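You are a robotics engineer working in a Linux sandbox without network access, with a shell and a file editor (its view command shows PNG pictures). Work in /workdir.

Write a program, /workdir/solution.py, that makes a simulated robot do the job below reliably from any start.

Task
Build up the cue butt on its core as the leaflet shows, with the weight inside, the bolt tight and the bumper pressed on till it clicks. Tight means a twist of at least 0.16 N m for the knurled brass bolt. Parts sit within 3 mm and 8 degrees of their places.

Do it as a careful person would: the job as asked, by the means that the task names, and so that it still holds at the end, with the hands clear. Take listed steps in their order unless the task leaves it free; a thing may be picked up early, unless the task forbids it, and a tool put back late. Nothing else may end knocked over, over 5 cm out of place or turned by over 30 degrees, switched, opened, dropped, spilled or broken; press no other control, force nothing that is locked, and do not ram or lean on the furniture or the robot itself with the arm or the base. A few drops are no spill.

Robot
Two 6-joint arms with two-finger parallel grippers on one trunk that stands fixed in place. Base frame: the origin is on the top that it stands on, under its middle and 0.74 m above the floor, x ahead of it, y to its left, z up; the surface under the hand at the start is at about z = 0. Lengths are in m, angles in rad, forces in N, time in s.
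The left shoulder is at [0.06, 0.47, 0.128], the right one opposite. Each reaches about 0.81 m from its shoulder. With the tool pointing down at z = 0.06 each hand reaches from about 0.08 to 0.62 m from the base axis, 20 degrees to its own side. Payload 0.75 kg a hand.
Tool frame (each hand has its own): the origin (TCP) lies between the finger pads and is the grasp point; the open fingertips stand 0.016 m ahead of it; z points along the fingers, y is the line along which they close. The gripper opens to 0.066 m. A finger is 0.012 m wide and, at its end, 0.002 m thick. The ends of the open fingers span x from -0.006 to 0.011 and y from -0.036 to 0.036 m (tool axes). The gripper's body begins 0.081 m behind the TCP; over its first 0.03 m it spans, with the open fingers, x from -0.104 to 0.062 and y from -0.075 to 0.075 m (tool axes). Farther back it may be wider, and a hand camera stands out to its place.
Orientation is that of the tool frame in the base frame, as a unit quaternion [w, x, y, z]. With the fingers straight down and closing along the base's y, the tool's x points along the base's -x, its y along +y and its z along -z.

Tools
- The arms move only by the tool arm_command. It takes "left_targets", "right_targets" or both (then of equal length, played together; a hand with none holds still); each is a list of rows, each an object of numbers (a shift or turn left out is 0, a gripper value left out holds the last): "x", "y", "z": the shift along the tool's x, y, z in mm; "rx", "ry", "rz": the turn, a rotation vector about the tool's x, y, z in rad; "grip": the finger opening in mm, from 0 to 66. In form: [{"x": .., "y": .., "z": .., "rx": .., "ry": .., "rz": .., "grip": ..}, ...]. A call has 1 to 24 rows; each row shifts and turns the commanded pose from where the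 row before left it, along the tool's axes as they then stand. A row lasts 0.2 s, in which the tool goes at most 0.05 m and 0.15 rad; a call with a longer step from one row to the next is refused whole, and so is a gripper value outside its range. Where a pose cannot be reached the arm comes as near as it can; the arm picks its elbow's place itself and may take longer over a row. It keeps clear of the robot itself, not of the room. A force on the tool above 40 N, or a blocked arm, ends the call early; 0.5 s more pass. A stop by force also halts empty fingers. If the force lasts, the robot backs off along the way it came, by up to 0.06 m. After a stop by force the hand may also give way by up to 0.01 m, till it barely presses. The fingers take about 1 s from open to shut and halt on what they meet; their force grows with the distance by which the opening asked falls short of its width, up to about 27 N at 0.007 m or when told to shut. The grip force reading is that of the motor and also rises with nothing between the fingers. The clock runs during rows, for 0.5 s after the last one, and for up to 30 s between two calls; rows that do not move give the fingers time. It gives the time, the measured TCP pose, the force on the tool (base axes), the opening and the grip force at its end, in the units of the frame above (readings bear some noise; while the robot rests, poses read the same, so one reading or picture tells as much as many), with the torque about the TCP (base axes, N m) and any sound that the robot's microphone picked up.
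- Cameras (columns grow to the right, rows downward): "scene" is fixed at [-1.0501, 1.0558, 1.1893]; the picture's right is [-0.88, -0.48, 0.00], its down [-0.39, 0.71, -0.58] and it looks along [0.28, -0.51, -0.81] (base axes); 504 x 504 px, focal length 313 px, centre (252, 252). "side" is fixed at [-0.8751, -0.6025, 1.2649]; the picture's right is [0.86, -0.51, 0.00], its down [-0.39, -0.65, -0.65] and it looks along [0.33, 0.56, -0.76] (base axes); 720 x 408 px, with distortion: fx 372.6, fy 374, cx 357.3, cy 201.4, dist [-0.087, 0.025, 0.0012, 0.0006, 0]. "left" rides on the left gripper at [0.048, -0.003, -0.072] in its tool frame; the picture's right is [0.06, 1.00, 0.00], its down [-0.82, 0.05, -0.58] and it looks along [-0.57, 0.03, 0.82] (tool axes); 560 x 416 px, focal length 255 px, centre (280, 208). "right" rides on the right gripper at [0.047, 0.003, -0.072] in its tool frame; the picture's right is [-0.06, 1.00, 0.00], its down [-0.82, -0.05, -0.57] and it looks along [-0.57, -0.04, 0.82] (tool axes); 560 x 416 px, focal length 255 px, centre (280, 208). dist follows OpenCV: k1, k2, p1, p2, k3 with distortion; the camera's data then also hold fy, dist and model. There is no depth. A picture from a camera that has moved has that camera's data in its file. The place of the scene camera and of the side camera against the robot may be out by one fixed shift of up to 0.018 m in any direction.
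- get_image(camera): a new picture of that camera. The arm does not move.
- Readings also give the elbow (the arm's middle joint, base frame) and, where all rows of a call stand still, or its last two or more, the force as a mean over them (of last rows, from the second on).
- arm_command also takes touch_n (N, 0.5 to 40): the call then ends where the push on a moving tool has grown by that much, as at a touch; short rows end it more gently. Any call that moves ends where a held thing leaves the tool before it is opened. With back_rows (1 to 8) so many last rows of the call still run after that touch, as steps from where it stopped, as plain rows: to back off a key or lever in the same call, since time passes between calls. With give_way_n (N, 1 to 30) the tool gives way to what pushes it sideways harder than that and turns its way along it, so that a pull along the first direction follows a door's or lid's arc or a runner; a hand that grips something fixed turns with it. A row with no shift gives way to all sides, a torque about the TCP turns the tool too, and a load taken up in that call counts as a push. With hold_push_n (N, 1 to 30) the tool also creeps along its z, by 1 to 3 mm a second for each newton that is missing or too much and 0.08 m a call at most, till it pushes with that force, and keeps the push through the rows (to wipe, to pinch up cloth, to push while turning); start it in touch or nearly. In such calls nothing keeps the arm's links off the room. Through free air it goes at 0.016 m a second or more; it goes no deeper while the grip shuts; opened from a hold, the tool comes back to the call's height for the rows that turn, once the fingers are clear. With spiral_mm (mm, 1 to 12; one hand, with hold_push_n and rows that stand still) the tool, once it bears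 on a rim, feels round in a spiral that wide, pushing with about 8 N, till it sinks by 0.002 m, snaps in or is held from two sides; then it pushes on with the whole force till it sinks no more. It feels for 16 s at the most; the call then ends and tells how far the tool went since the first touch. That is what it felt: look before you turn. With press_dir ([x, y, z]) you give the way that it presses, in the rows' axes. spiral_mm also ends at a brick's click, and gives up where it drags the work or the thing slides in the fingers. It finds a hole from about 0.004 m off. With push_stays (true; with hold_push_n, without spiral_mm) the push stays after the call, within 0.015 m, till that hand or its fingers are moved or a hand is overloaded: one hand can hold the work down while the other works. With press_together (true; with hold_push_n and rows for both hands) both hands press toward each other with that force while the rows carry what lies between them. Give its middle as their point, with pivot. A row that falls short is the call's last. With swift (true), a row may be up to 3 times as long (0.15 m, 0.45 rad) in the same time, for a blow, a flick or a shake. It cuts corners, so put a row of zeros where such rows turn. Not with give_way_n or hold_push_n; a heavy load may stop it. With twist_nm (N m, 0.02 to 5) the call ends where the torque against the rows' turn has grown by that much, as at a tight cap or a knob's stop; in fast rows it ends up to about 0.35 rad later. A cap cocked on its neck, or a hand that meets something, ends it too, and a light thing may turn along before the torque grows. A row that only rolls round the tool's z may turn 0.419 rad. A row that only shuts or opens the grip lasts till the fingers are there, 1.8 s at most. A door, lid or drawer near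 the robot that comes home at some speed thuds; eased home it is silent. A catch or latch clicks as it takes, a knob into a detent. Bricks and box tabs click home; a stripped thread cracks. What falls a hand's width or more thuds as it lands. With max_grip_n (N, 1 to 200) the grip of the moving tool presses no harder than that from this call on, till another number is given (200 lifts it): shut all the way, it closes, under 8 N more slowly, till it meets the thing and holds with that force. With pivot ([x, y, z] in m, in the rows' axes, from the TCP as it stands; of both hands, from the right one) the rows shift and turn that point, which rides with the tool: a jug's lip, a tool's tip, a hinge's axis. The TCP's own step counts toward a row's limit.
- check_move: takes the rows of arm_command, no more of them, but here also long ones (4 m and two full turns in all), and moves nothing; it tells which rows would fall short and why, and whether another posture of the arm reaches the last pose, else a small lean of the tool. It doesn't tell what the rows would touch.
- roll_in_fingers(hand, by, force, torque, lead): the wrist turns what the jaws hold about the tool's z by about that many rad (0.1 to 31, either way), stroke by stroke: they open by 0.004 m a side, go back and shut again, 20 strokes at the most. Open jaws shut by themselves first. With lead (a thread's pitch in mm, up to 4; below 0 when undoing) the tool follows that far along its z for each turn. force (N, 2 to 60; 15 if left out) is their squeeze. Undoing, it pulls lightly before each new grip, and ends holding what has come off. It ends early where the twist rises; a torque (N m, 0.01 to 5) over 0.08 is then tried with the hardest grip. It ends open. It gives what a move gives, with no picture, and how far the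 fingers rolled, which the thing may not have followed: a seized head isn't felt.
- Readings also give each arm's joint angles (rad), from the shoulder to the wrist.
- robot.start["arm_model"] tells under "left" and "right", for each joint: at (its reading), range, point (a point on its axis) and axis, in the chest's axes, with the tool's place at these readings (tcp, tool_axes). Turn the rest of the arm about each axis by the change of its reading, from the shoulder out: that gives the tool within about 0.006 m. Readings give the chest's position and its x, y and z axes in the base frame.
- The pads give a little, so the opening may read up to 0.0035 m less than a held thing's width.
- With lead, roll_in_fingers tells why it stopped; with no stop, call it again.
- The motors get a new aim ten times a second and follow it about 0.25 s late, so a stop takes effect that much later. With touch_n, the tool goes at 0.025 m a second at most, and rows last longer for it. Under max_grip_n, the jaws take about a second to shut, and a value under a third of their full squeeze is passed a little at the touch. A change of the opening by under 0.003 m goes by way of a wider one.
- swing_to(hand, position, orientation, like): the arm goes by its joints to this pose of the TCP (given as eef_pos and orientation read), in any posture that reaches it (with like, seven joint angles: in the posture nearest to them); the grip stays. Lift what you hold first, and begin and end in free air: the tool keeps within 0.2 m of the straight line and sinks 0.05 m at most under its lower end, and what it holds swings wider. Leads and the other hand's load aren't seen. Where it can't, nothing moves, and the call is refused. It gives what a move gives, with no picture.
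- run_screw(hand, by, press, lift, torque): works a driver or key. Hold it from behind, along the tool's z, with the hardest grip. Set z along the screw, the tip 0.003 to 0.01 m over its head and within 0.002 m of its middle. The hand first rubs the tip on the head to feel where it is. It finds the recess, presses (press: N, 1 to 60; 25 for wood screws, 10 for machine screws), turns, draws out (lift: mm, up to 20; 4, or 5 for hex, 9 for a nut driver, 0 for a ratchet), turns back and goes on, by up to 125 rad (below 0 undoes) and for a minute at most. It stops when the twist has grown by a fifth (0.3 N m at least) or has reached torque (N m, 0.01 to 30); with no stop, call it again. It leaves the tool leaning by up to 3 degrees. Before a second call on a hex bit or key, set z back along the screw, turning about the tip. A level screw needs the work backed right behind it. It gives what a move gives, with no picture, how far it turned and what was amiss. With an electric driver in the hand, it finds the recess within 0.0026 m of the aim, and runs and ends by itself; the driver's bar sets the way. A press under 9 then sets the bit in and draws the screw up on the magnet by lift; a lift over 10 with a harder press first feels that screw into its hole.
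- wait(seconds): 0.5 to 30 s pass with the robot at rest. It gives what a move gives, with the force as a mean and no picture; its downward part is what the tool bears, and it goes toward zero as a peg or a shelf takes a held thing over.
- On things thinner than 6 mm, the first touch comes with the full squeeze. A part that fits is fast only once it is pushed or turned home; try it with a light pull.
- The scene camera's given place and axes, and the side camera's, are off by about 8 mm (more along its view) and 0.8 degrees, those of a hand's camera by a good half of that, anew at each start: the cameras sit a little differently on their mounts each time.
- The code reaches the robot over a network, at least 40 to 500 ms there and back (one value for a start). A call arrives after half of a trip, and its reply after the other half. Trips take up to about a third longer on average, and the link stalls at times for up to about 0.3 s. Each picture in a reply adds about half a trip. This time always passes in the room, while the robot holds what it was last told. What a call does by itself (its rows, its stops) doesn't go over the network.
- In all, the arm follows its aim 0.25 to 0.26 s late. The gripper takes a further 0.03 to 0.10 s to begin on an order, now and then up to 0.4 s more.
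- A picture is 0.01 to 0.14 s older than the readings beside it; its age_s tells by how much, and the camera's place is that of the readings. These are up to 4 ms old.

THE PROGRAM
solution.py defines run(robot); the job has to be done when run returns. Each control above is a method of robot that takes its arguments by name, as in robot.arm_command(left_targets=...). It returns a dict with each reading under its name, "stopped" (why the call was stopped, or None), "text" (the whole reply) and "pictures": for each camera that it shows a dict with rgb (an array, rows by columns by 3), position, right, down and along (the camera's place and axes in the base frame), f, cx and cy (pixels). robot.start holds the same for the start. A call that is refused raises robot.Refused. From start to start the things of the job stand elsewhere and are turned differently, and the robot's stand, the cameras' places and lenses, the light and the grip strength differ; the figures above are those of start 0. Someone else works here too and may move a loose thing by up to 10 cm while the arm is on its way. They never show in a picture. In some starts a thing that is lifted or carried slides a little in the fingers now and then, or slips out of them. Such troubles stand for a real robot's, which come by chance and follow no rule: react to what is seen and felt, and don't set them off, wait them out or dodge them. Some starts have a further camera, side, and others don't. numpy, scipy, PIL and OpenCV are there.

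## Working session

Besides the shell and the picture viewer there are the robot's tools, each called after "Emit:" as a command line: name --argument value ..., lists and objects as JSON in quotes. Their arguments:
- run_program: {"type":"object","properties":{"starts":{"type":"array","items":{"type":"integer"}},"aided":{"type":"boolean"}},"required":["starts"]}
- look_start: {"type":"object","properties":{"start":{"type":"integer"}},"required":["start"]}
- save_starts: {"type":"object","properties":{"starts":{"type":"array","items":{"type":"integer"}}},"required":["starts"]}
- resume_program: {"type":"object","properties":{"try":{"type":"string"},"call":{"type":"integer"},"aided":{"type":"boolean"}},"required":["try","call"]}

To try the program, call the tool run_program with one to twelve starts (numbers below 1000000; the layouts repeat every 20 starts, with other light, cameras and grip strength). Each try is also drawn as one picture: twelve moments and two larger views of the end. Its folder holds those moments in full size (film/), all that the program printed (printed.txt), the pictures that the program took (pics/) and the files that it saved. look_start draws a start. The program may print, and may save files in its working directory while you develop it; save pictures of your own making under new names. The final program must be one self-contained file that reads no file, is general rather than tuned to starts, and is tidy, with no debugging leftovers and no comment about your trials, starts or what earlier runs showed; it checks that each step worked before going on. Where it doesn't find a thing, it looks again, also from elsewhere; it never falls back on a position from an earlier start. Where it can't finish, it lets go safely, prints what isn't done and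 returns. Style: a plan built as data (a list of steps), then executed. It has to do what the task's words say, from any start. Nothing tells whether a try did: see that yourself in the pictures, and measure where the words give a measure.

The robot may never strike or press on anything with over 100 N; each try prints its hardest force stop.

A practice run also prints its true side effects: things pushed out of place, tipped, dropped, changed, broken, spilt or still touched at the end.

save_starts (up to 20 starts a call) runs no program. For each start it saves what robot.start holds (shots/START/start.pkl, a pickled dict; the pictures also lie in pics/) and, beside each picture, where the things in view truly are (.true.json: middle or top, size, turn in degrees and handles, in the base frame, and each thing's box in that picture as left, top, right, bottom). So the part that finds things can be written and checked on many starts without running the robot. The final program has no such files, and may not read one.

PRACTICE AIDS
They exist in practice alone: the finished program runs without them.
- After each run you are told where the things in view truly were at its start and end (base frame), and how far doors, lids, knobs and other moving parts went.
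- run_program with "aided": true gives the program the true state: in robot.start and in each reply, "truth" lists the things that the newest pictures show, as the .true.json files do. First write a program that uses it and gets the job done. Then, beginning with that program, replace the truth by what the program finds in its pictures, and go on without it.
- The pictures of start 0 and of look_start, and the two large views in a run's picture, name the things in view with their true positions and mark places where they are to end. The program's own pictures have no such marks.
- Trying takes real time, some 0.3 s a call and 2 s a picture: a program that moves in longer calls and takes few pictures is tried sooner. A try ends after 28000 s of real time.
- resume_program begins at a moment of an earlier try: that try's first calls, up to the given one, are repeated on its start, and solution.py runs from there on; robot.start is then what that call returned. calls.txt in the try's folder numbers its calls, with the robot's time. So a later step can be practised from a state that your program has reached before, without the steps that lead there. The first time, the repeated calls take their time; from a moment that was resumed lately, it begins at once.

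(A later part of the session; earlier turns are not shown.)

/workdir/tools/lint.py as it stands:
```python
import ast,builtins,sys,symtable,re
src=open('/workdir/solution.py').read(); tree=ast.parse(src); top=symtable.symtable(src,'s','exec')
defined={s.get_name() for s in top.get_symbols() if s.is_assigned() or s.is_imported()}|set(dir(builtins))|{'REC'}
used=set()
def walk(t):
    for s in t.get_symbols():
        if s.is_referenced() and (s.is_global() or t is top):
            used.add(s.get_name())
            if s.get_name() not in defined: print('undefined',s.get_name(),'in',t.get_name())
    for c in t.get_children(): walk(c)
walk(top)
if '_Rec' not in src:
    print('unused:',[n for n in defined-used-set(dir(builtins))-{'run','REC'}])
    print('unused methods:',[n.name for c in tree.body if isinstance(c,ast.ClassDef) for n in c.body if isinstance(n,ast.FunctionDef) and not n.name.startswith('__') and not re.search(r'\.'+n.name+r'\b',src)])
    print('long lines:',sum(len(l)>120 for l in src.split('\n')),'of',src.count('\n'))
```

```bash
cd /workdir; ls; wc -l src/*; cat tools/mk.sh; cat src/90_job.py
```

```text
__pycache__
dev
old
pics
runs
shots
solution.py
src
start0
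tools
v
   141 src/10_geometry.py
   114 src/15_shapes.py
   198 src/20_arm.py
   126 src/30_view.py
   165 src/40_calibrate.py
   147 src/60_fit.py
   189 src/70_scene.py
   219 src/80_search.py
   165 src/85_grasp.py
   230 src/88_scout.py
   420 src/90_job.py
  2114 total
#!/bin/bash
# mk.sh [RUN/sK] : development build;  mk.sh final : the clean program
cd /workdir
if [ "$1" = final ]; then cat src/*.py | grep -v '#dbg$' > solution.py
else cat src/*.py dev/truth.py dev/util.py > solution.py; [ -n "$1" ] && echo "RESUME='$1'" >> solution.py; cat dev/rec.py >> solution.py; fi
python tools/lint.py; python -m py_compile solution.py


# -------------------------------------------------------------------------------------- the job

PITCH = 1.5 * MM  # of the bolt's thread
TIGHT = 0.16  # N m
STROKE = 2.6  # how far the wrist rolls to either side of its middle
AWKWARD = -2  # the ease of a grasp under which it is worth putting a part down elsewhere first
DITHER = MM * np.array([[0, 0], [0, 0], [1.2, 0], [-1.2, 0], [0, 1.2], [0, -1.2]])  # ahead and aside, try by try


def is_tight(twists):
    """Whether the last twists show a tight bolt; the longer the fingers have slipped on it, the less margin is asked."""
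    margin = max(1.3 - 0.01 * sum(twist > 0.6 * TIGHT for twist in twists), 1.0)
    return np.mean(twists[-3:]) > margin * TIGHT


class Job:
    """The steps of the job.  Each can be taken up again after a setback, from where things then stand."""

    def __init__(self, robot, parts):
        self.scene = Scene([Arm(robot, side) for side in ("left", "right")])
        self.scout = Scout(self.scene, parts)
        self.seat = SEAT  # the top of the stack
        self.tip = CORE_END  # what the next part has to meet
        self.entered = False  # the part in hand has been seen to go on or into the core
        self.left_at_core = False  # it has left the fingers there

    # ---- getting a part into a hand

    def take(self, kind, depth):
        """Have a part in a hand, gripped so that it can go this far down at the core."""
        scene = self.scene
        for arm in scene.arms:
            if arm.load and grasp_at_core(scene, arm, arm.load, depth).ease > -np.inf:
                return arm
            if arm.load:
                self.put_aside(arm)
        for _ in range(4):
            self.scout.search(kind)
            options = [(direct_grasp(scene, thing, depth), thing) for thing in scene.find(kind)]
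            grasp, thing = max(options, key=lambda option: option[0].ease)
            first, there = relay(scene, thing, depth, grasp.ease + 1) if grasp.ease < AWKWARD else (NO_GRASP, None)
            if there:
                note("RELAY", grasp.ease, there.middle / MM, there.place.axis)  #dbg
                self.pick(thing, first)
                self.put_down(grasp_to_put_down(scene, first.arm, there))
            elif grasp.ease > -np.inf:
                self.pick(thing, grasp)
                return grasp.arm
            else:
                self.scout.doubt(thing)
                raise Setback(f"the {kind} cannot be reached where it is")
        raise Setback(f"the {kind} could not be turned the right way up")

    def pick(self, thing, grasp):
        arm, scene, pose = grasp.arm, self.scene, grasp.pose
        held, views, blockers = thing.moved(inverse(pose)), [], scene.others(thing)
        note("pick", thing.kind, arm.side, grasp.ease, pose[:3, 2], grasp.opening / MM)  #dbg
        scene.travel(arm, shifted(pose, -HOVER * grasp.way), grip=grasp.opening)
        found = thing
        for distance in (HOVER / 2, 0):
            tag("pick", thing.kind)  #dbg
            views.append(arm.look())
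            found = locate(found, views, 8 * MM, leeway((5, 5, 3), 0.5 if thing.place.tilt < 0.05 else 5), blockers)
            note("hover", (found.middle - thing.middle) / MM, agreement(found, views[-1], blockers), merit(found, views[-1:], blockers), truly(found))  #dbg
            if merit(found, views[-1:], blockers) < 0.25:
                self.scout.lose(thing)
                raise Setback(f"the {thing.kind} is no longer where it was")
            pose = aligned(pose, held, found.place)
            if distance:
                arm.settle(shifted(pose, -distance * grasp.way), grasp.way, within=1 * MM)
        arm.slide(pose, 0.04)
        self.scout.lose(thing)
        note("at", (inverse(pose) @ arm.pose)[:3, 3] / MM)  #dbg
        if not arm.close_on(thing):
            self.scout.doubts.append(thing.middle)
            raise Setback(f"the fingers missed the {thing.kind}")
        note("shut", (inverse(pose) @ arm.pose)[:3, 3] / MM, arm.width / MM, arm.reply[arm.side + "_gripper_force"])  #dbg
        held = found.moved(inverse(arm.pose))
        arm.load = arm.grasped = held.shifted(-Y * held.middle[1])
        arm.slide(shifted(arm.pose, 0.03 * Z), 0.04)

    def put_down(self, grasp):
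        arm = grasp.arm
        if grasp.ease == -np.inf:
            raise Setback("there is no place to put the part down")
        self.scene.travel(arm, shifted(grasp.pose, 0.03 * Z))
        arm.slide(grasp.pose, 0.025)
        self.scout.lose(arm.load.moved(arm.pose))
        arm.load = None
        arm.grip(grasp.opening)
        arm.slide(backed(arm.pose, HOVER))

    def put_aside(self, arm):
        """Put the load down on a free spot, upright if that can be."""
        spots = free_spots(self.scene)
        for axes in ([Z], heading(TURNS[::2]), [-Z]):
            grasp = easiest(grasp_to_put_down(self.scene, arm, resting(arm.load, s, axis)) for s in spots for axis in axes)
            if grasp.ease > -np.inf:
                break
        self.put_down(grasp)

    # ---- getting it onto the core

    def measure_holder(self, views):
        """Find the holder anew in these views, and keep the scene true to that."""
        holder = self.scene.holder
        found = locate(holder, views, 0.02, leeway((5, 5, 2), 0.3))
        note("holder", (found.middle - holder.middle) / MM, *[agreement(found, view) for view in views])  #dbg
        if max(agreement(found, view)[0] for view in views) < 0.25:
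            self.scout.lose_holder()
            raise Setback("the holder is no longer where it was")
        holder.place = Place(np.r_[found.place.foot[:2], holder.place.foot[2]])
        return found

    def measure_top(self, views):
        """Where the top of the work is; each stage looks at less of it, and more exactly."""
        holder = self.measure_holder(views)
        height = holder.shape.height
        upper = replace(holder, shape=replace(holder.shape, lowest=height - 0.03))
        upper = locate(upper, views, 5 * MM, leeway((2, 2, 3), 0.05))
        tip = fit(replace(upper, shape=self.tip), views, leeway(1, 0.05), (), (2, 1.5, 1.5))
        note("top", (upper.middle - holder.middle) / MM, *[agreement(upper, view) for view in views], (tip.place.foot - upper.place.foot) / MM, *[agreement(tip, view) for view in views], truly(holder.at(tip.place)))  #dbg
        if max(agreement(upper, view)[0] for view in views) < 0.3:
            raise Setback("the top of the core was not made out")
        return Place(tip.place.point(height))

    def sight(self, arm, depth):
        """Measure the load and the top of the work; a pose that brings them together, and that top."""
        tag("held", arm.load.kind)  #dbg
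        views = [arm.look()]
        measure_load(views[0])
        grasp = grasp_at_core(self.scene, arm, arm.load, depth)
        if grasp.ease == -np.inf:
            raise Setback(f"the {arm.load.kind} cannot go to the core as it is held")
        for sighting in sightings(self.scene, views[0], grasp.pose):
            self.scene.travel(arm, sighting)
            tag("core", arm.load.kind)  #dbg
            views.append(arm.look())
            measure_load(views[-1])
        return grasp.pose, self.measure_top(views[1:])

    def hover(self, arm, pose, top):
        """Hold the load just over the top and in line with it; the pose in which they would meet."""
        arm.slide(shifted(aligned(pose, arm.load, top), 12 * MM * Z))
        for _ in range(3):
            pose = aligned(pose, arm.load, top)
            arm.settle(shifted(pose, 4 * MM * Z), -Z, arm.load.place.foot, 0.4 * MM)
            tag("over", arm.load.kind)  #dbg
            held = measure_load(arm.look())
            note("over", (held.place.foot - top.foot) / MM, held.place.tilt / DEG, rel_truth(held.kind))  #dbg
            if length((held.place.foot - top.foot)[:2]) < 1 * MM and held.place.tilt < 4 * DEG:
                break
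        return pose

    def goes_in(self, arm, pose, top):
        """Push the load down, gently and then a little harder; True if it is seen to pass the top."""
        for push in MM * np.array([10, 17]):
            arm.slide(shifted(pose, -push * Z), 0.025, learn=0)
            tag("in", arm.load.kind)  #dbg
            held = measure_load(arm.look(), [self.scene.holder])
            note("in", push / MM, (held.place.foot - top.foot) / MM, held.place.tilt / DEG, rel_truth(held.kind))  #dbg
            if held.place.foot[2] < top.foot[2] - 3.5 * MM or held.kind == "bolt":  # a bolt stops on its thread
                return True
        return False

    def enter(self, kind, depth):
        """Bring a part over the core and a first few millimetres down; the arm and its pose level with the top."""
        arm = self.take(kind, depth)
        for offset in DITHER:
            arm.heard = ""
            pose, top = self.sight(arm, depth)
            aside = unit(pose[:3, 1] * [1, 1, 0])
            pose = self.hover(arm, pose, Place(top.foot + offset @ [np.cross(aside, Z), aside]))
            if self.goes_in(arm, pose, top):
                self.entered = True
                return arm, pose
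            note("BLOCKED", kind)  #dbg
            arm.slide(shifted(pose, 15 * MM * Z), 0.04, learn=0)
        self.put_aside(arm)
        raise Setback(f"the {kind} keeps meeting the edge of the core")

    def lower(self, arm, pose, most):
        """Go down from a pose as far as there is room for the hand, and this far at most."""
        scene, depths = self.scene, np.arange(0, most + 1e-6, 1 * MM)
        q = arm.joints_for(shifted(pose, -depths[:, None] * Z))
        q, free = np.nan_to_num(q), arm.room(q) > 0
        free &= scene.clearance(arm, q) > 2 * MM
        free &= scene.clearance(arm, q, arm.width + 10 * MM) > 1 * MM
        depth = depths[max(np.cumprod(free).sum() - 1, 0)]
        if depth > 12 * MM:
            arm.slide(shifted(pose, -depth * Z), 0.03, learn=0)
        note("lowered", depth / MM, most / MM, (arm.pose - pose)[:3, 3] / MM)  #dbg

    def let_go(self, arm):
        arm.load, self.left_at_core = None, True
        arm.grip(arm.width + 11 * MM)
        self.rise(arm)

    def rise(self, arm):
        """Straight up, clear of the work."""
        holder, up = self.scout.lost_holder or next(iter(self.scene.find("holder")), None), 0.03
        if holder and length((arm.pose[:3, 3] - holder.middle)[:2]) < 0.04:
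            below = 2 * arm.load.shape.height / 3 if arm.load else 0
            up = max(holder.place.point(holder.shape.height)[2] + 0.03 + below - arm.pose[2, 3], 0.02)
        if arm.pose[2, 3] < PARKED[2] - 0.04:
            count = int(up / 0.015) + 1
            arm.send([shifted(arm.aim, Z * up * k / count) for k in range(1, count + 1)])

    def find_on_core(self, kind, lowest):
        """Look at the work from the side: where on its axis the part seems to be, and how sure that is."""
        holder = self.scene.holder
        tag("check", kind)  #dbg
        view = self.scout.look_at(holder.place.point(lowest + SHAPES[kind].height), 0.18, 45 * DEG, skip=[holder])
        holder = self.measure_holder([view])
        found = []
        for height in np.arange(lowest - 2 * MM, holder.shape.height + 3 * MM, 2 * MM):
            part = fit(Thing(kind, holder.place.raised(height)), [view], leeway((1, 1, 0.7), 0.5), [holder], (3, 2, 1.5))
            found.append((merit(part, [view], [holder]), (part.place.foot - holder.place.foot)[2], part))
        note("scan", kind, *["%.0f:%.2f" % ((h - lowest) / MM, m) for m, h, _ in found[:5] + sorted(found[5:], key=lambda f: -f[0])[:2]], rel_truth(kind))  #dbg
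        return found

    def confirm(self, kind, home, hidden=False):
        """Check that a part has come to rest at its height on the core; if not, it is a loose part again."""
        found = self.find_on_core(kind, max(home, CORE_HEIGHT - 0.03) if hidden else home)
        at_home = max([worth for worth, height, _ in found if abs(height - home) < 3 * MM], default=0)
        worth, _, part = max((entry for entry in found if entry[1] > home + 5 * MM), key=lambda e: e[0], default=(0, 0, None))
        stuck = worth > max(at_home + 0.15, 0.5)
        entered, self.entered, self.left_at_core = self.entered, False, False
        if stuck:
            self.scene.things.append(part)
            raise Setback(f"the {kind} has stuck on its way")
        if at_home < 0.4 and not entered:
            raise Setback(f"the {kind} is not on the core")
        self.scout.wanted.remove(kind)

    # ---- the steps

    def survey(self, _):
        self.scout.survey()

    def thread(self, kind):
        """Slide a ring, the sleeve or the cap down the core onto the stack."""
        travel = CORE_HEIGHT - self.seat
        if not self.left_at_core:
            arm, pose = self.enter(kind, min(travel - 5 * MM, 0.06))
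            self.lower(arm, pose, travel - 2.5 * MM)
            self.let_go(arm)
        self.confirm(kind, self.seat)
        self.seat += SHAPES[kind].height
        stack = turned((RING_RADIUS / MM, SEAT / MM, self.seat / MM))
        self.scene.holder.shape = SHAPES["holder"].joined(stack)

    def sink(self, kind):
        """Lower the weight into the core's bore."""
        if not self.left_at_core:
            arm, pose = self.enter(kind, 15 * MM)
            self.lower(arm, pose, SHAPES[kind].height)
            self.let_go(arm)
        self.confirm(kind, CORE_HEIGHT - 55 * MM, hidden=True)

    def stand(self, kind):
        """Stand the bolt in the mouth of its thread."""
        if not self.left_at_core:
            self.let_go(self.enter(kind, 6 * MM)[0])
        self.entered = False
        self.confirm(kind, CORE_HEIGHT - 3 * MM)

    def over_bolt(self, bolt, held, opening):
        """Bring a hand upright over the bolt, its wrist rolled back for a stroke."""
        scene, grasps = self.scene, []
        for arm in scene.arms:
            pose = aligned(frame(downward(0), 0 * Z), held, bolt.place)
            pose = pose @ frame(about(2, np.nan_to_num(-STROKE + arm.offset[5] - arm.joints_for(pose)[5])), 0 * Z)
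            runs = np.array([[pose, backed(pose, 0.03)]])
            grasps.append(Grasp(ease_of(scene, arm, runs, opening, [scene.holder])[0], arm, pose))
        grasp = easiest(grasps)
        if grasp.ease == -np.inf:
            raise Setback("neither hand can stand upright over the bolt")
        scene.travel(grasp.arm, backed(grasp.pose, 0.03), grip=opening)
        return grasp.arm

    def tighten(self, kind):
        """Screw the bolt down, stroke by stroke, till its head is down and it takes the twist asked for."""
        holder = self.scene.holder
        bolt = Thing(kind, holder.place.raised(CORE_HEIGHT - 6 * MM))
        held = bolt.at(Place(Z * (TIP + BOLT_SHANK + 3.5 * MM), -Z))  # on the axis of the wrist's roll
        opening, idle, twists = 2 * bolt.shape.radius + 12 * MM, [], [0.0] * 3
        arm = self.over_bolt(bolt, held, opening)
        for _ in range(18):
            arm.roll(0.15)
            idle.append(arm.twist)
            tag("stroke", kind)  #dbg
            view = arm.look()
            bolt = locate(bolt, [view], 6 * MM, leeway((2, 2, 4), 0.3))
            if agreement(bolt, view)[0] < 0.25:
                self.scout.lose_holder()
                raise Setback("the bolt's head was not made out")
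            holder.place = Place(np.r_[bolt.place.foot[:2], holder.place.foot[2]])
            gap = bolt.place.foot[2] + BOLT_SHANK - holder.place.foot[2] - self.seat
            pose = aligned(arm.pose, held, Place(bolt.place.foot))
            off = (inverse(arm.pose) @ pose)[:3, 3]
            note("stroke gap", gap / MM, agreement(bolt, view), "off", off / MM, "idle", arm.twist, rel_truth(kind))  #dbg
            if is_tight(twists) and gap < 2.5 * MM:
                self.tip = replace(SHAPES[kind].raised(self.seat - BOLT_SHANK), lowest=self.seat + 1 * MM)
                holder.shape = holder.shape.joined(self.tip)
                self.rise(arm)
                return
            if is_tight(twists):
                twists = [0.0] * 3
            if max(length(off[:2]), abs(off[2])) > 2.5 * MM:
                arm.slide(backed(arm.pose, max(15 * MM - off[2], 1 * MM)))
                arm.settle(backed(pose, 12 * MM), -Z)
                arm.slide(pose, 0.03)
            if arm.close_on(bolt):
                self.turn(arm, twists, np.median(idle), gap)
            arm.grip(opening)
            arm.roll(-STROKE - arm.read_joints[5])
        raise Setback("the bolt does not come tight")

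    def turn(self, arm, twists, idle, gap):
        """One stroke, in shorter and shorter turns as the bolt gets home, noting the twist after each."""
        first = len(twists)  #dbg
        while arm.read_joints[5] < STROKE - 0.1 and not is_tight(twists):
            angle = 0.12 if twists[-1] > 0.7 * TIGHT else 0.28 if gap < 4 * MM else 0.72
            angle = min(angle, STROKE - arm.read_joints[5])
            arm.roll(angle, angle * PITCH / (2 * np.pi))
            twists.append(arm.twist - idle)
        note("twists", *twists[first:], arm.pose[:3, 3] / MM, arm.width / MM, arm.reply[arm.side + "_gripper_force"])  #dbg

    def press(self, kind):
        """Press the bumper over the bolt's head till it clicks."""
        if not self.left_at_core:
            arm, pose = self.enter(kind, 13 * MM)
            depths = iter(MM * np.array([19, 27, 38]))
            while "snap" not in arm.heard and "click" not in arm.heard:
                if (depth := next(depths, None)) is None:
                    raise Setback("the bumper did not click")
                arm.slide(shifted(pose, -depth * Z), 0.025, learn=0)
                note("press", depth / MM, (arm.pose - pose)[:3, 3] / MM, arm.heard)  #dbg
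            self.let_go(arm)
        self.confirm(kind, self.seat)

    def clear_away(self, _):
        for arm in self.scene.arms:
            self.scene.park(arm)

    # ---- setbacks

    def recover(self):
        """Get both hands free and sure of themselves, and the holder back in the scene if it was lost."""
        for arm in self.scene.arms:
            if arm.load and not arm.holds(arm.load):
                dropped, arm.load = arm.load.moved(arm.pose), None
                self.scout.lose(dropped)
                self.left_at_core = any(length((dropped.middle - h.middle)[:2]) < 0.015 for h in self.scene.find("holder"))
            if not arm.load and arm.width < OPEN - 5 * MM:
                arm.grip(arm.width + 12 * MM)
            with suppress(Setback):
                self.rise(arm)
            arm.anchor()
        self.entered &= self.left_at_core
        if self.scout.lost_holder:
            self.scout.search_for_holder()

    def give_up(self):
        for arm in self.scene.arms:
            if arm.load:
                self.put_aside(arm)
        self.clear_away(None)


@dataclass(frozen=True)
class Step:
    title: str
    action: Callable
    part: str = None


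STACK = ["black ring", "checked ring", "black ring", "sleeve", "black ring", "checked ring", "black ring", "red ring", "cap"]
PARTS = [*STACK, "weight", "bolt", "bumper"]
PLAN = [
    Step("survey the bench", Job.survey),
    *(Step(f"slide part {k + 1}, a {kind}, onto the core", Job.thread, kind) for k, kind in enumerate(STACK)),
    Step("lower the weight into the core", Job.sink, "weight"),
    Step("stand the bolt in the core", Job.stand, "bolt"),
    Step("screw the bolt tight", Job.tighten, "bolt"),
    Step("press the bumper on", Job.press, "bumper"),
    Step("take the hands away", Job.clear_away),
]
TRIES = 8


def carry_out(job, step, failures):
    for attempt in range(TRIES):
        try:
            if attempt:
                job.recover()
            step.action(job, step.part)
            return True
        except failures as failure:
            note("SETBACK", step.title, repr(failure)[:200])  #dbg
            print(f"Setback ({step.title}): {str(failure)[:100]}")
    return False


def run(robot):
    job, failures = Job(robot, PARTS), (Setback, robot.Refused)
    job, first = resume(job, robot)  #dbg
    for number, step in enumerate(PLAN):
        if number < first: continue  #dbg
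        dump(job, number)  #dbg
        if not carry_out(job, step, failures):
            for wind_down in (job.recover, job.give_up):
                with suppress(*failures):
                    wind_down()
            print("Not done:", "; ".join(later.title for later in PLAN[number:]))
            return
    print("Done.")
```

```bash
cd /workdir; cat src/10_geometry.py src/15_shapes.py src/20_arm.py
```

```text
"""Build up a cue butt on its core, with two arms and their hand cameras.

The arms are first calibrated against the parts board.  Every part is a body of revolution; it is
found by its colour and then measured by fitting its outline to the pictures, before it is gripped,
in the fingers, and on the core.  Lengths are in m and angles in rad unless said otherwise.
"""

from collections.abc import Callable
from contextlib import suppress
from dataclasses import dataclass, field, replace
from functools import cached_property
from itertools import pairwise, product

import cv2
import numpy as np
from scipy.linalg import block_diag
from scipy.optimize import least_squares
from scipy.spatial.transform import Rotation

MM = 0.001
DEG = np.pi / 180
X, Y, Z = np.eye(3)
TURNS = np.arange(24) * np.pi / 12


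class Setback(Exception):
    """A move did not turn out as planned; the step may be tried again."""


# ------------------------------------------------------------------------------------- geometry


def unit(v):
    return v / (np.linalg.norm(v, axis=-1, keepdims=True) + 1e-12)


def dot(a, b):
    return np.sum(a * b, axis=-1)


def length(v):
    return np.linalg.norm(v, axis=-1)


def angle_between(a, b):
    return np.arccos(np.clip(dot(unit(a), unit(b)), -1, 1))


def heading(angle):
    """Level unit vector(s) at this angle from the x axis."""
    return np.stack([np.cos(angle), np.sin(angle), np.zeros(np.shape(angle))], axis=-1)


def axes_along(axis):
    """Axes whose z is this one and whose y is level."""
    level = unit(np.cross(Z, axis) + 1e-9 * Y)
    return np.column_stack([np.cross(level, axis), level, axis])


def rotation(vector):
    return Rotation.from_rotvec(vector).as_matrix()


def rotation_vector(matrix):
    return Rotation.from_matrix(matrix).as_rotvec()


def about(axis, angle):
    """Rotation(s) about a coordinate axis, given as 0, 1 or 2."""
    i, j = (axis + 1) % 3, (axis + 2) % 3
    out = np.zeros(np.shape(angle) + (3, 3))
    out[..., axis, axis] = 1
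    out[..., i, i] = out[..., j, j] = np.cos(angle)
    out[..., j, i] = np.sin(angle)
    out[..., i, j] = -np.sin(angle)
    return out


def frame(axes, origin):
    """Homogeneous transform(s)."""
    out = np.zeros(np.broadcast_shapes(np.shape(axes)[:-2], np.shape(origin)[:-1]) + (4, 4))
    out[..., :3, :3], out[..., :3, 3], out[..., 3, 3] = axes, origin, 1
    return out


def nudge(six):
    """The transform of a shift and a rotation vector."""
    return frame(rotation(six[3:]), six[:3])


def shifted(pose, shift):
    return frame(pose[..., :3, :3], pose[..., :3, 3] + shift)


def backed(pose, distance):
    """The pose drawn back along its own z."""
    return shifted(pose, -np.asarray(distance)[..., None] * pose[..., :3, 2])


def apply(pose, points):
    return points @ np.swapaxes(pose[..., :3, :3], -1, -2) + (pose[..., None, :3, 3] if pose.ndim > 2 else pose[:3, 3])


def inverse(pose):
    return np.linalg.inv(pose)


def downward(yaw, lean=0.0):
    """Axes of a hand that points down, its camera looking toward yaw; lean < 0 points it that way too."""
    return about(2, yaw) @ about(1, np.pi + lean)


def distance_to_segment(points, a, b):
    along = np.clip(dot(points - a, b - a) / dot(b - a, b - a), 0, 1)
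    return length(points - a - along[..., None] * (b - a))


def outside(beyond):
    """Signed distance from a box, given how far a point is beyond each pair of its faces."""
    return length(np.maximum(beyond, 0)) + np.minimum(beyond.max(axis=-1), 0)


@dataclass(frozen=True, eq=False)
class Place:
    """Where a body of revolution is: the middle of its foot and the direction of its upper end."""

    foot: np.ndarray
    axis: np.ndarray = field(default_factory=Z.copy)

    def moved(self, pose):
        return Place(apply(pose, self.foot), pose[:3, :3] @ self.axis)

    def point(self, height):
        return self.foot + height * self.axis

    def raised(self, height):
        return Place(self.point(height), self.axis)

    @property
    def tilt(self):
        return angle_between(self.axis, Z)


# --------------------------------------------------------------------------------------- things

RING_RADIUS = 15.45 * MM
SEAT, CORE_HEIGHT = 56 * MM, 165 * MM  # where the first ring sits and the core ends, above the holder's foot
BOLT_SHANK = 14.2 * MM


@dataclass(frozen=True, eq=False)
class Shape:
    """A body of revolution: a pile of drums (radius, bottom, top) and further rims (radius, height)."""

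    drums: np.ndarray
    rims: np.ndarray
    lowest: float = -np.inf  # edges below this height are not looked for

    @cached_property
    def height(self):
        return max([*self.drums[:, 2], *self.rims[:, 1]])

    @cached_property
    def radius(self):
        return self.drums[:, 0].max()

    def raised(self, height):
        return Shape(self.drums + [0, height, height], self.rims + [0, height])

    def joined(self, other):
        return Shape(np.vstack([self.drums, other.drums]), np.vstack([self.rims, other.rims]))


def turned(*drums, rims=()):
    """A shape from its sizes in mm."""
    return Shape(MM * np.array(drums, float), MM * np.reshape(rims, (-1, 2)))


def tube(height, hole):
    return turned((RING_RADIUS / MM, 0, height), rims=[(hole, 0), (hole, height)])


CORE_END = turned((9, 163, 163.6), rims=[(7.8, 165), (5.5, 165)])
SHAPES = {
    "black ring": tube(5, 10),
    "checked ring": tube(8, 10.5),
    "red ring": tube(5, 10),
    "blue ring": tube(5, 10),
    "sleeve": tube(50, 10),
    "cap": tube(19.5, 9.3),
    "weight": turned((5, 1, 39), rims=[(3.8, 0), (3.8, 40)]),
    "bolt": turned((4, 0, 2.6), (4.9, 2.6, 14.2), (11.8, 14.2, 25.1), rims=[(10.8, 26.1)]),
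    "bumper": turned((15.2, 1.3, 15.4), rims=[(13.9, 18), (13, 0)]),
    "holder": turned((61.8, 0, 14.5), (23.5, 14.5, 32.2), (15.45, 32.2, 56), (9, 56, 163.6), rims=CORE_END.rims / MM),
}


@dataclass(eq=False)
class Thing:
    kind: str
    place: Place
    shape: Shape = None

    def __post_init__(self):
        self.shape = self.shape or SHAPES[self.kind]

    @property
    def middle(self):
        return self.place.point(self.shape.height / 2)

    def at(self, place):
        return replace(self, place=place)

    def moved(self, pose):
        return self.at(self.place.moved(pose))

    def shifted(self, shift):
        return self.at(Place(self.place.foot + shift, self.place.axis))

    def pointed(self, axis):
        """Turned about its middle, so that it has this axis."""
        return self.at(Place(self.middle - axis * self.shape.height / 2, axis))

    def distance(self, points):
        """Signed distance from its surface; holes count as filled."""
        offset = points - self.place.foot
        up = offset @ self.place.axis
        out = np.sqrt(np.maximum(dot(offset, offset) - up**2, 0))
        beyond = [(out - radius, np.maximum(bottom - up, up - top)) for radius, bottom, top in self.shape.drums]
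        return outside(np.moveaxis(beyond, 1, -1)).min(axis=0)

    def spokes(self, count):
        return heading((np.arange(count) + 0.5) * 2 * np.pi / count) @ axes_along(self.place.axis).T

    def skin(self, count=8):
        """Points on its rims and half way between them."""
        rows = [(r, h) for r, bottom, top in self.shape.drums for h in (bottom, (bottom + top) / 2, top)]
        return np.vstack([self.place.point(h) + r * self.spokes(count) for r, h in rows])

    def may_hide(self, points, eye):
        size = np.hypot(self.shape.radius, self.shape.height / 2) + 2 * MM
        return np.any(distance_to_segment(self.middle, points, eye) < size)

    def hides(self, points, eye, shrink=0.25 * MM):
        """Whether it stands between the eye and each of these points."""
        offset, ray = points - self.place.foot, eye - points
        up, climb = offset @ self.place.axis, ray @ self.place.axis + 1e-12
        a, b, c = dot(ray, ray) - climb**2 + 1e-12, dot(offset, ray) - up * climb, dot(offset, offset) - up**2
        hidden = np.zeros(np.shape(up), bool)
        for radius, bottom, top in self.shape.drums + shrink * np.array([-1, 1, -1]):
            spread = np.sqrt(np.maximum(b**2 - a * (c - radius**2), 0))
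            ends = np.sort([(bottom - up) / climb, (top - up) / climb], axis=0)
            enter, leave = np.maximum((-b - spread) / a, ends[0]), np.minimum((-b + spread) / a, ends[1])
            hidden |= np.maximum(enter, 0) < np.minimum(leave, 1)
        return hidden


# ----------------------------------------------------------------------------------------- arms

UPPER_ARM, ELBOW_SET, FOREARM, HAND = np.hypot(0.3, 0.06), np.arctan2(0.06, 0.3), 0.3, 0.2
JOINT_RANGE = np.array([[-2.6, -0.56, 0.4, -2.9, 0.3, -2.95], [2.6, 1.15, 3.0, 2.9, 2.13, 2.95]])
JOINT_FRICTION = np.array([3.5, 12.0, 9.0, 3.5, 4.0, 5.0]) * 1e-3  # how far a joint trails its aim
JOINT_SAG = np.array([0.0, 14.0, 9.0, 0.0, 0.0, 0.0]) * 1e-3
EASE_IN = np.array([0.4, 0.7, 0.9, 1.0, 1.0, 1.0])[:, None]  # shares of a move's last step
OPEN = 66 * MM


class Arm:
    """One arm: its kinematics, its calibration and moves that allow for the joints' friction.

    `joints` and `pose` are the true ones, that is the motors' readings with the calibration applied.
    """

    def __init__(self, robot, side):
        self.robot, self.side = robot, side
        self.sign = 1 if side == "left" else -1
        self.shoulder = np.add(robot.start["chest position"], robot.start["arm_model"][side]["point"][1])
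        self.offset = np.zeros(6)  # true joint angles less the read ones
        self.slack = np.eye(4)  # the fingers' frame in that of the wrist
        self.heard = ""
        self.note(robot.start)
        self.given_mount = inverse(self.read_pose) @ camera_frame(robot.start["pictures"][side])
        self.mount = self.given_mount  # the camera in the fingers' frame
        self.wood = None  # the board's log colour, as this camera shows it
        self.aim = self.read_pose
        self.lag = -JOINT_SAG  # aim less reading, friction apart
        self.way = np.zeros(6)  # which way each joint went last
        self.load = self.grasped = None  # the thing in the fingers' frame, as last seen and as first gripped

    def links(self, q):
        """Elbow, wrist and tool frame at these joint angles."""
        q = np.moveaxis(q, -1, 0)
        waist = about(2, q[0])
        elbow = self.shoulder + UPPER_ARM * (waist @ about(1, q[1] + ELBOW_SET))[..., 2]
        forearm = waist @ about(1, q[1] + q[2])
        wrist = elbow + FOREARM * forearm[..., 2]
        axes = forearm @ about(2, q[3]) @ about(1, q[4]) @ about(2, q[5])
        return elbow, wrist, frame(axes, wrist + HAND * axes[..., 2])

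    def solve(self, tool):
        """Joint angles for a tool frame, elbow up; NaN where it is out of reach."""
        wrist = tool[..., :3, 3] - HAND * tool[..., :3, 2] - self.shoulder
        waist, out = np.arctan2(wrist[..., 1], wrist[..., 0]), length(wrist[..., :2])
        cos = (dot(wrist, wrist) - UPPER_ARM**2 - FOREARM**2) / (2 * UPPER_ARM * FOREARM)
        bend = np.arccos(np.where(np.abs(cos) <= 1, cos, np.nan))
        upper = np.arctan2(out, wrist[..., 2]) - np.arctan2(FOREARM * np.sin(bend), UPPER_ARM + FOREARM * cos)
        m = np.swapaxes(about(2, waist) @ about(1, upper + bend), -1, -2) @ tool[..., :3, :3]
        roll, spin = np.arctan2(m[..., 1, 2], m[..., 0, 2]), np.arctan2(m[..., 2, 1], -m[..., 2, 0])
        pitch = np.arccos(np.clip(m[..., 2, 2], -1, 1))
        return np.stack([waist, upper - ELBOW_SET, bend + ELBOW_SET, roll, pitch, spin], axis=-1)

    def pose_at(self, q):
        return self.links(q)[2] @ self.slack

    def joints_for(self, pose):
        return self.solve(pose @ inverse(self.slack))

    def room(self, q):
        """How far the joints are from the ends of their ranges; negative if they are beyond."""
        read = q - self.offset
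        return np.nan_to_num(np.minimum(read - JOINT_RANGE[0], JOINT_RANGE[1] - read).min(axis=-1), nan=-1)

    def shifted_joints(self, q, shift):
        """Joint angles with the hand shifted, and drawn in toward the shoulder as far as that takes."""
        pose = self.pose_at(q)
        inward = (self.shoulder - pose[:3, 3]) * [1, 1, 0]
        options = self.joints_for(shifted(pose, shift + np.linspace(0, 0.5, 11)[:, None] * inward))
        return next((option for option in options if self.room(option) > 0 and np.abs(option - q).max() < 2), q)

    @property
    def joints(self):
        return self.read_joints + self.offset

    @property
    def pose(self):
        return self.pose_at(self.joints)

    def note(self, reply):
        w, *xyz = reply[f"{self.side}_orientation"]
        self.read_pose = frame(Rotation.from_quat([*xyz, w]).as_matrix(), reply[f"{self.side}_eef_pos"])
        self.read_joints = self.solve(self.read_pose)
        self.width = reply[f"{self.side}_width"]
        self.angles = list(reply[f"{self.side}_joint angles"])
        self.heard += str(reply.get("heard", ""))
        self.reply = reply  #dbg

    def holds(self, thing):
        return -5 * MM < self.width - 2 * thing.shape.radius < 2 * MM

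    def anchor(self):
        """In free air, give the arm an absolute aim, so that the aim is known exactly again."""
        aim = self.links(self.read_joints - JOINT_SAG)[2]
        *xyz, w = map(float, Rotation.from_matrix(aim[:3, :3]).as_quat())
        target = {"position": aim[:3, 3].tolist(), "orientation": [w, *xyz]}
        self.note(self.robot.swing_to(hand=self.side, like=self.angles, **target))
        self.aim, self.lag, self.way = aim, -JOINT_SAG, np.zeros(6)

    def send(self, aims, grip=None, **options):
        """Command these tool frames, one a row; True if a twist ends that as asked.  Any other stop is a setback."""
        for first in range(0, len(aims), 24):
            rows, last = [], self.aim
            for aim in aims[first : first + 24]:
                step = inverse(last) @ aim
                values = [*(step[:3, 3] / MM), *rotation_vector(step[:3, :3])]
                rows.append(dict(zip(("x", "y", "z", "rx", "ry", "rz"), map(float, values))))
                last = aim
            if grip is not None:
                rows[0]["grip"] = float(np.clip(grip / MM, 0, 66))
            reply = self.robot.arm_command(**{f"{self.side}_targets": rows}, **options)
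            self.note(reply)
            self.aim = last
            if reply["stopped"] or "as far as the arm can" in reply["text"]:
                self.aim, self.lag, self.way = self.read_pose, np.zeros(6), np.zeros(6)
                if "torque grew" in str(reply["stopped"]):
                    return True
                raise Setback(f"the {self.side} arm stopped short ({reply['stopped'] or 'out of reach'})")
            if self.load and not self.holds(self.load):
                raise Setback(f"the {self.load.kind} slipped out of the fingers")
        return False

    def grip(self, width):
        self.send([self.aim] * 5, grip=width)

    def close_on(self, thing):
        self.grip(2 * thing.shape.radius - 10 * MM)
        return self.holds(thing)

    def relax(self):
        """Stop pushing against the joints' friction, which would make the hand creep on."""
        self.way = np.zeros(6)
        self.send([self.links(self.read_joints + self.lag)[2]])

    def roll(self, angle, step=0.22, **options):
        """Turn the hand about its own axis, by this step a row."""
        count = int(abs(angle) / step) + 1
        return self.send(self.aim @ frame(about(2, np.linspace(0, angle, count + 1)[1:]), 0 * Z), **options)

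    def follow(self, path, learn=0.7, **options):
        """Go through these joint angles, one set a row, each joint aimed ahead by its friction."""
        path = np.vstack([self.joints, path])
        path = np.vstack([path[:-1], path[-2] + EASE_IN * (path[-1] - path[-2])])
        aims = []
        for before, after in zip(path, path[1:]):
            self.way = np.clip(self.way + (after - before) / 0.002, -1, 1)
            aims.append(after - self.offset + self.lag + self.way * JOINT_FRICTION)
        self.send(self.within_row_limits(self.links(np.array(aims))[2]), **options)
        self.lag = self.lag + learn * np.clip(path[-1] - self.joints, -0.02, 0.02)

    def within_row_limits(self, aims):
        out, last = [], self.aim
        for aim in aims:
            step = inverse(last) @ aim
            six = np.r_[step[:3, 3], rotation_vector(step[:3, :3])]
            count = int(max(length(six[:3]) / 0.048, length(six[3:]) / 0.145)) + 1
            out += [last @ nudge(six * k / count) for k in range(1, count + 1)]
            last = aim
        return out

    def line(self, start, end, step):
        """Joint angles along the straight line between two poses, without the first."""
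        turn, shift = rotation_vector(end[:3, :3] @ start[:3, :3].T), end[:3, 3] - start[:3, 3]
        count = int(max(length(shift) / step, length(turn) / 0.1)) + 1
        share = np.arange(count + 1)[:, None] / count
        path = self.joints_for(frame(rotation(share * turn) @ start[:3, :3], start[:3, 3] + share * shift))
        if not np.all(np.abs(np.diff(path, axis=0)) < 1):
            raise Setback(f"the {self.side} arm cannot follow a straight line there")
        return path[1:]

    def slide(self, pose, speed=0.06, **options):
        self.follow(self.line(self.pose, pose, speed * 0.2), **options)

    def settle(self, pose, onward, point=np.zeros(3), within=0.6 * MM, tries=6):
        """Bring a point of the hand exactly onto its line of travel, every joint set going that way.

        A joint that sticks cannot be nudged; so the hand backs off and comes in again each time.
        """
        goal = self.joints_for(pose)
        step = goal - self.joints_for(shifted(pose, -10 * MM * onward))
        back = np.where(step > 0, 1, -1) * np.maximum(np.abs(step), 3.5 * JOINT_FRICTION)
        for attempt in range(tries):
            self.follow([goal - back, goal - back, goal], learn=0.9 if attempt < 2 else 0.6)
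            miss = apply(self.pose, point) - apply(pose, point)
            if length(miss - 0.7 * dot(miss, onward) * onward) < within * (1 + 0.15 * attempt):
                break

    def look(self):
        """A picture from this hand's camera."""
        return View(self, self.robot.get_image(camera=self.side)["pictures"][self.side])


def camera_frame(picture):
    u, _, v = np.linalg.svd(np.column_stack([picture["right"], picture["down"], picture["along"]]))
    return frame(u @ v, picture["position"])
```

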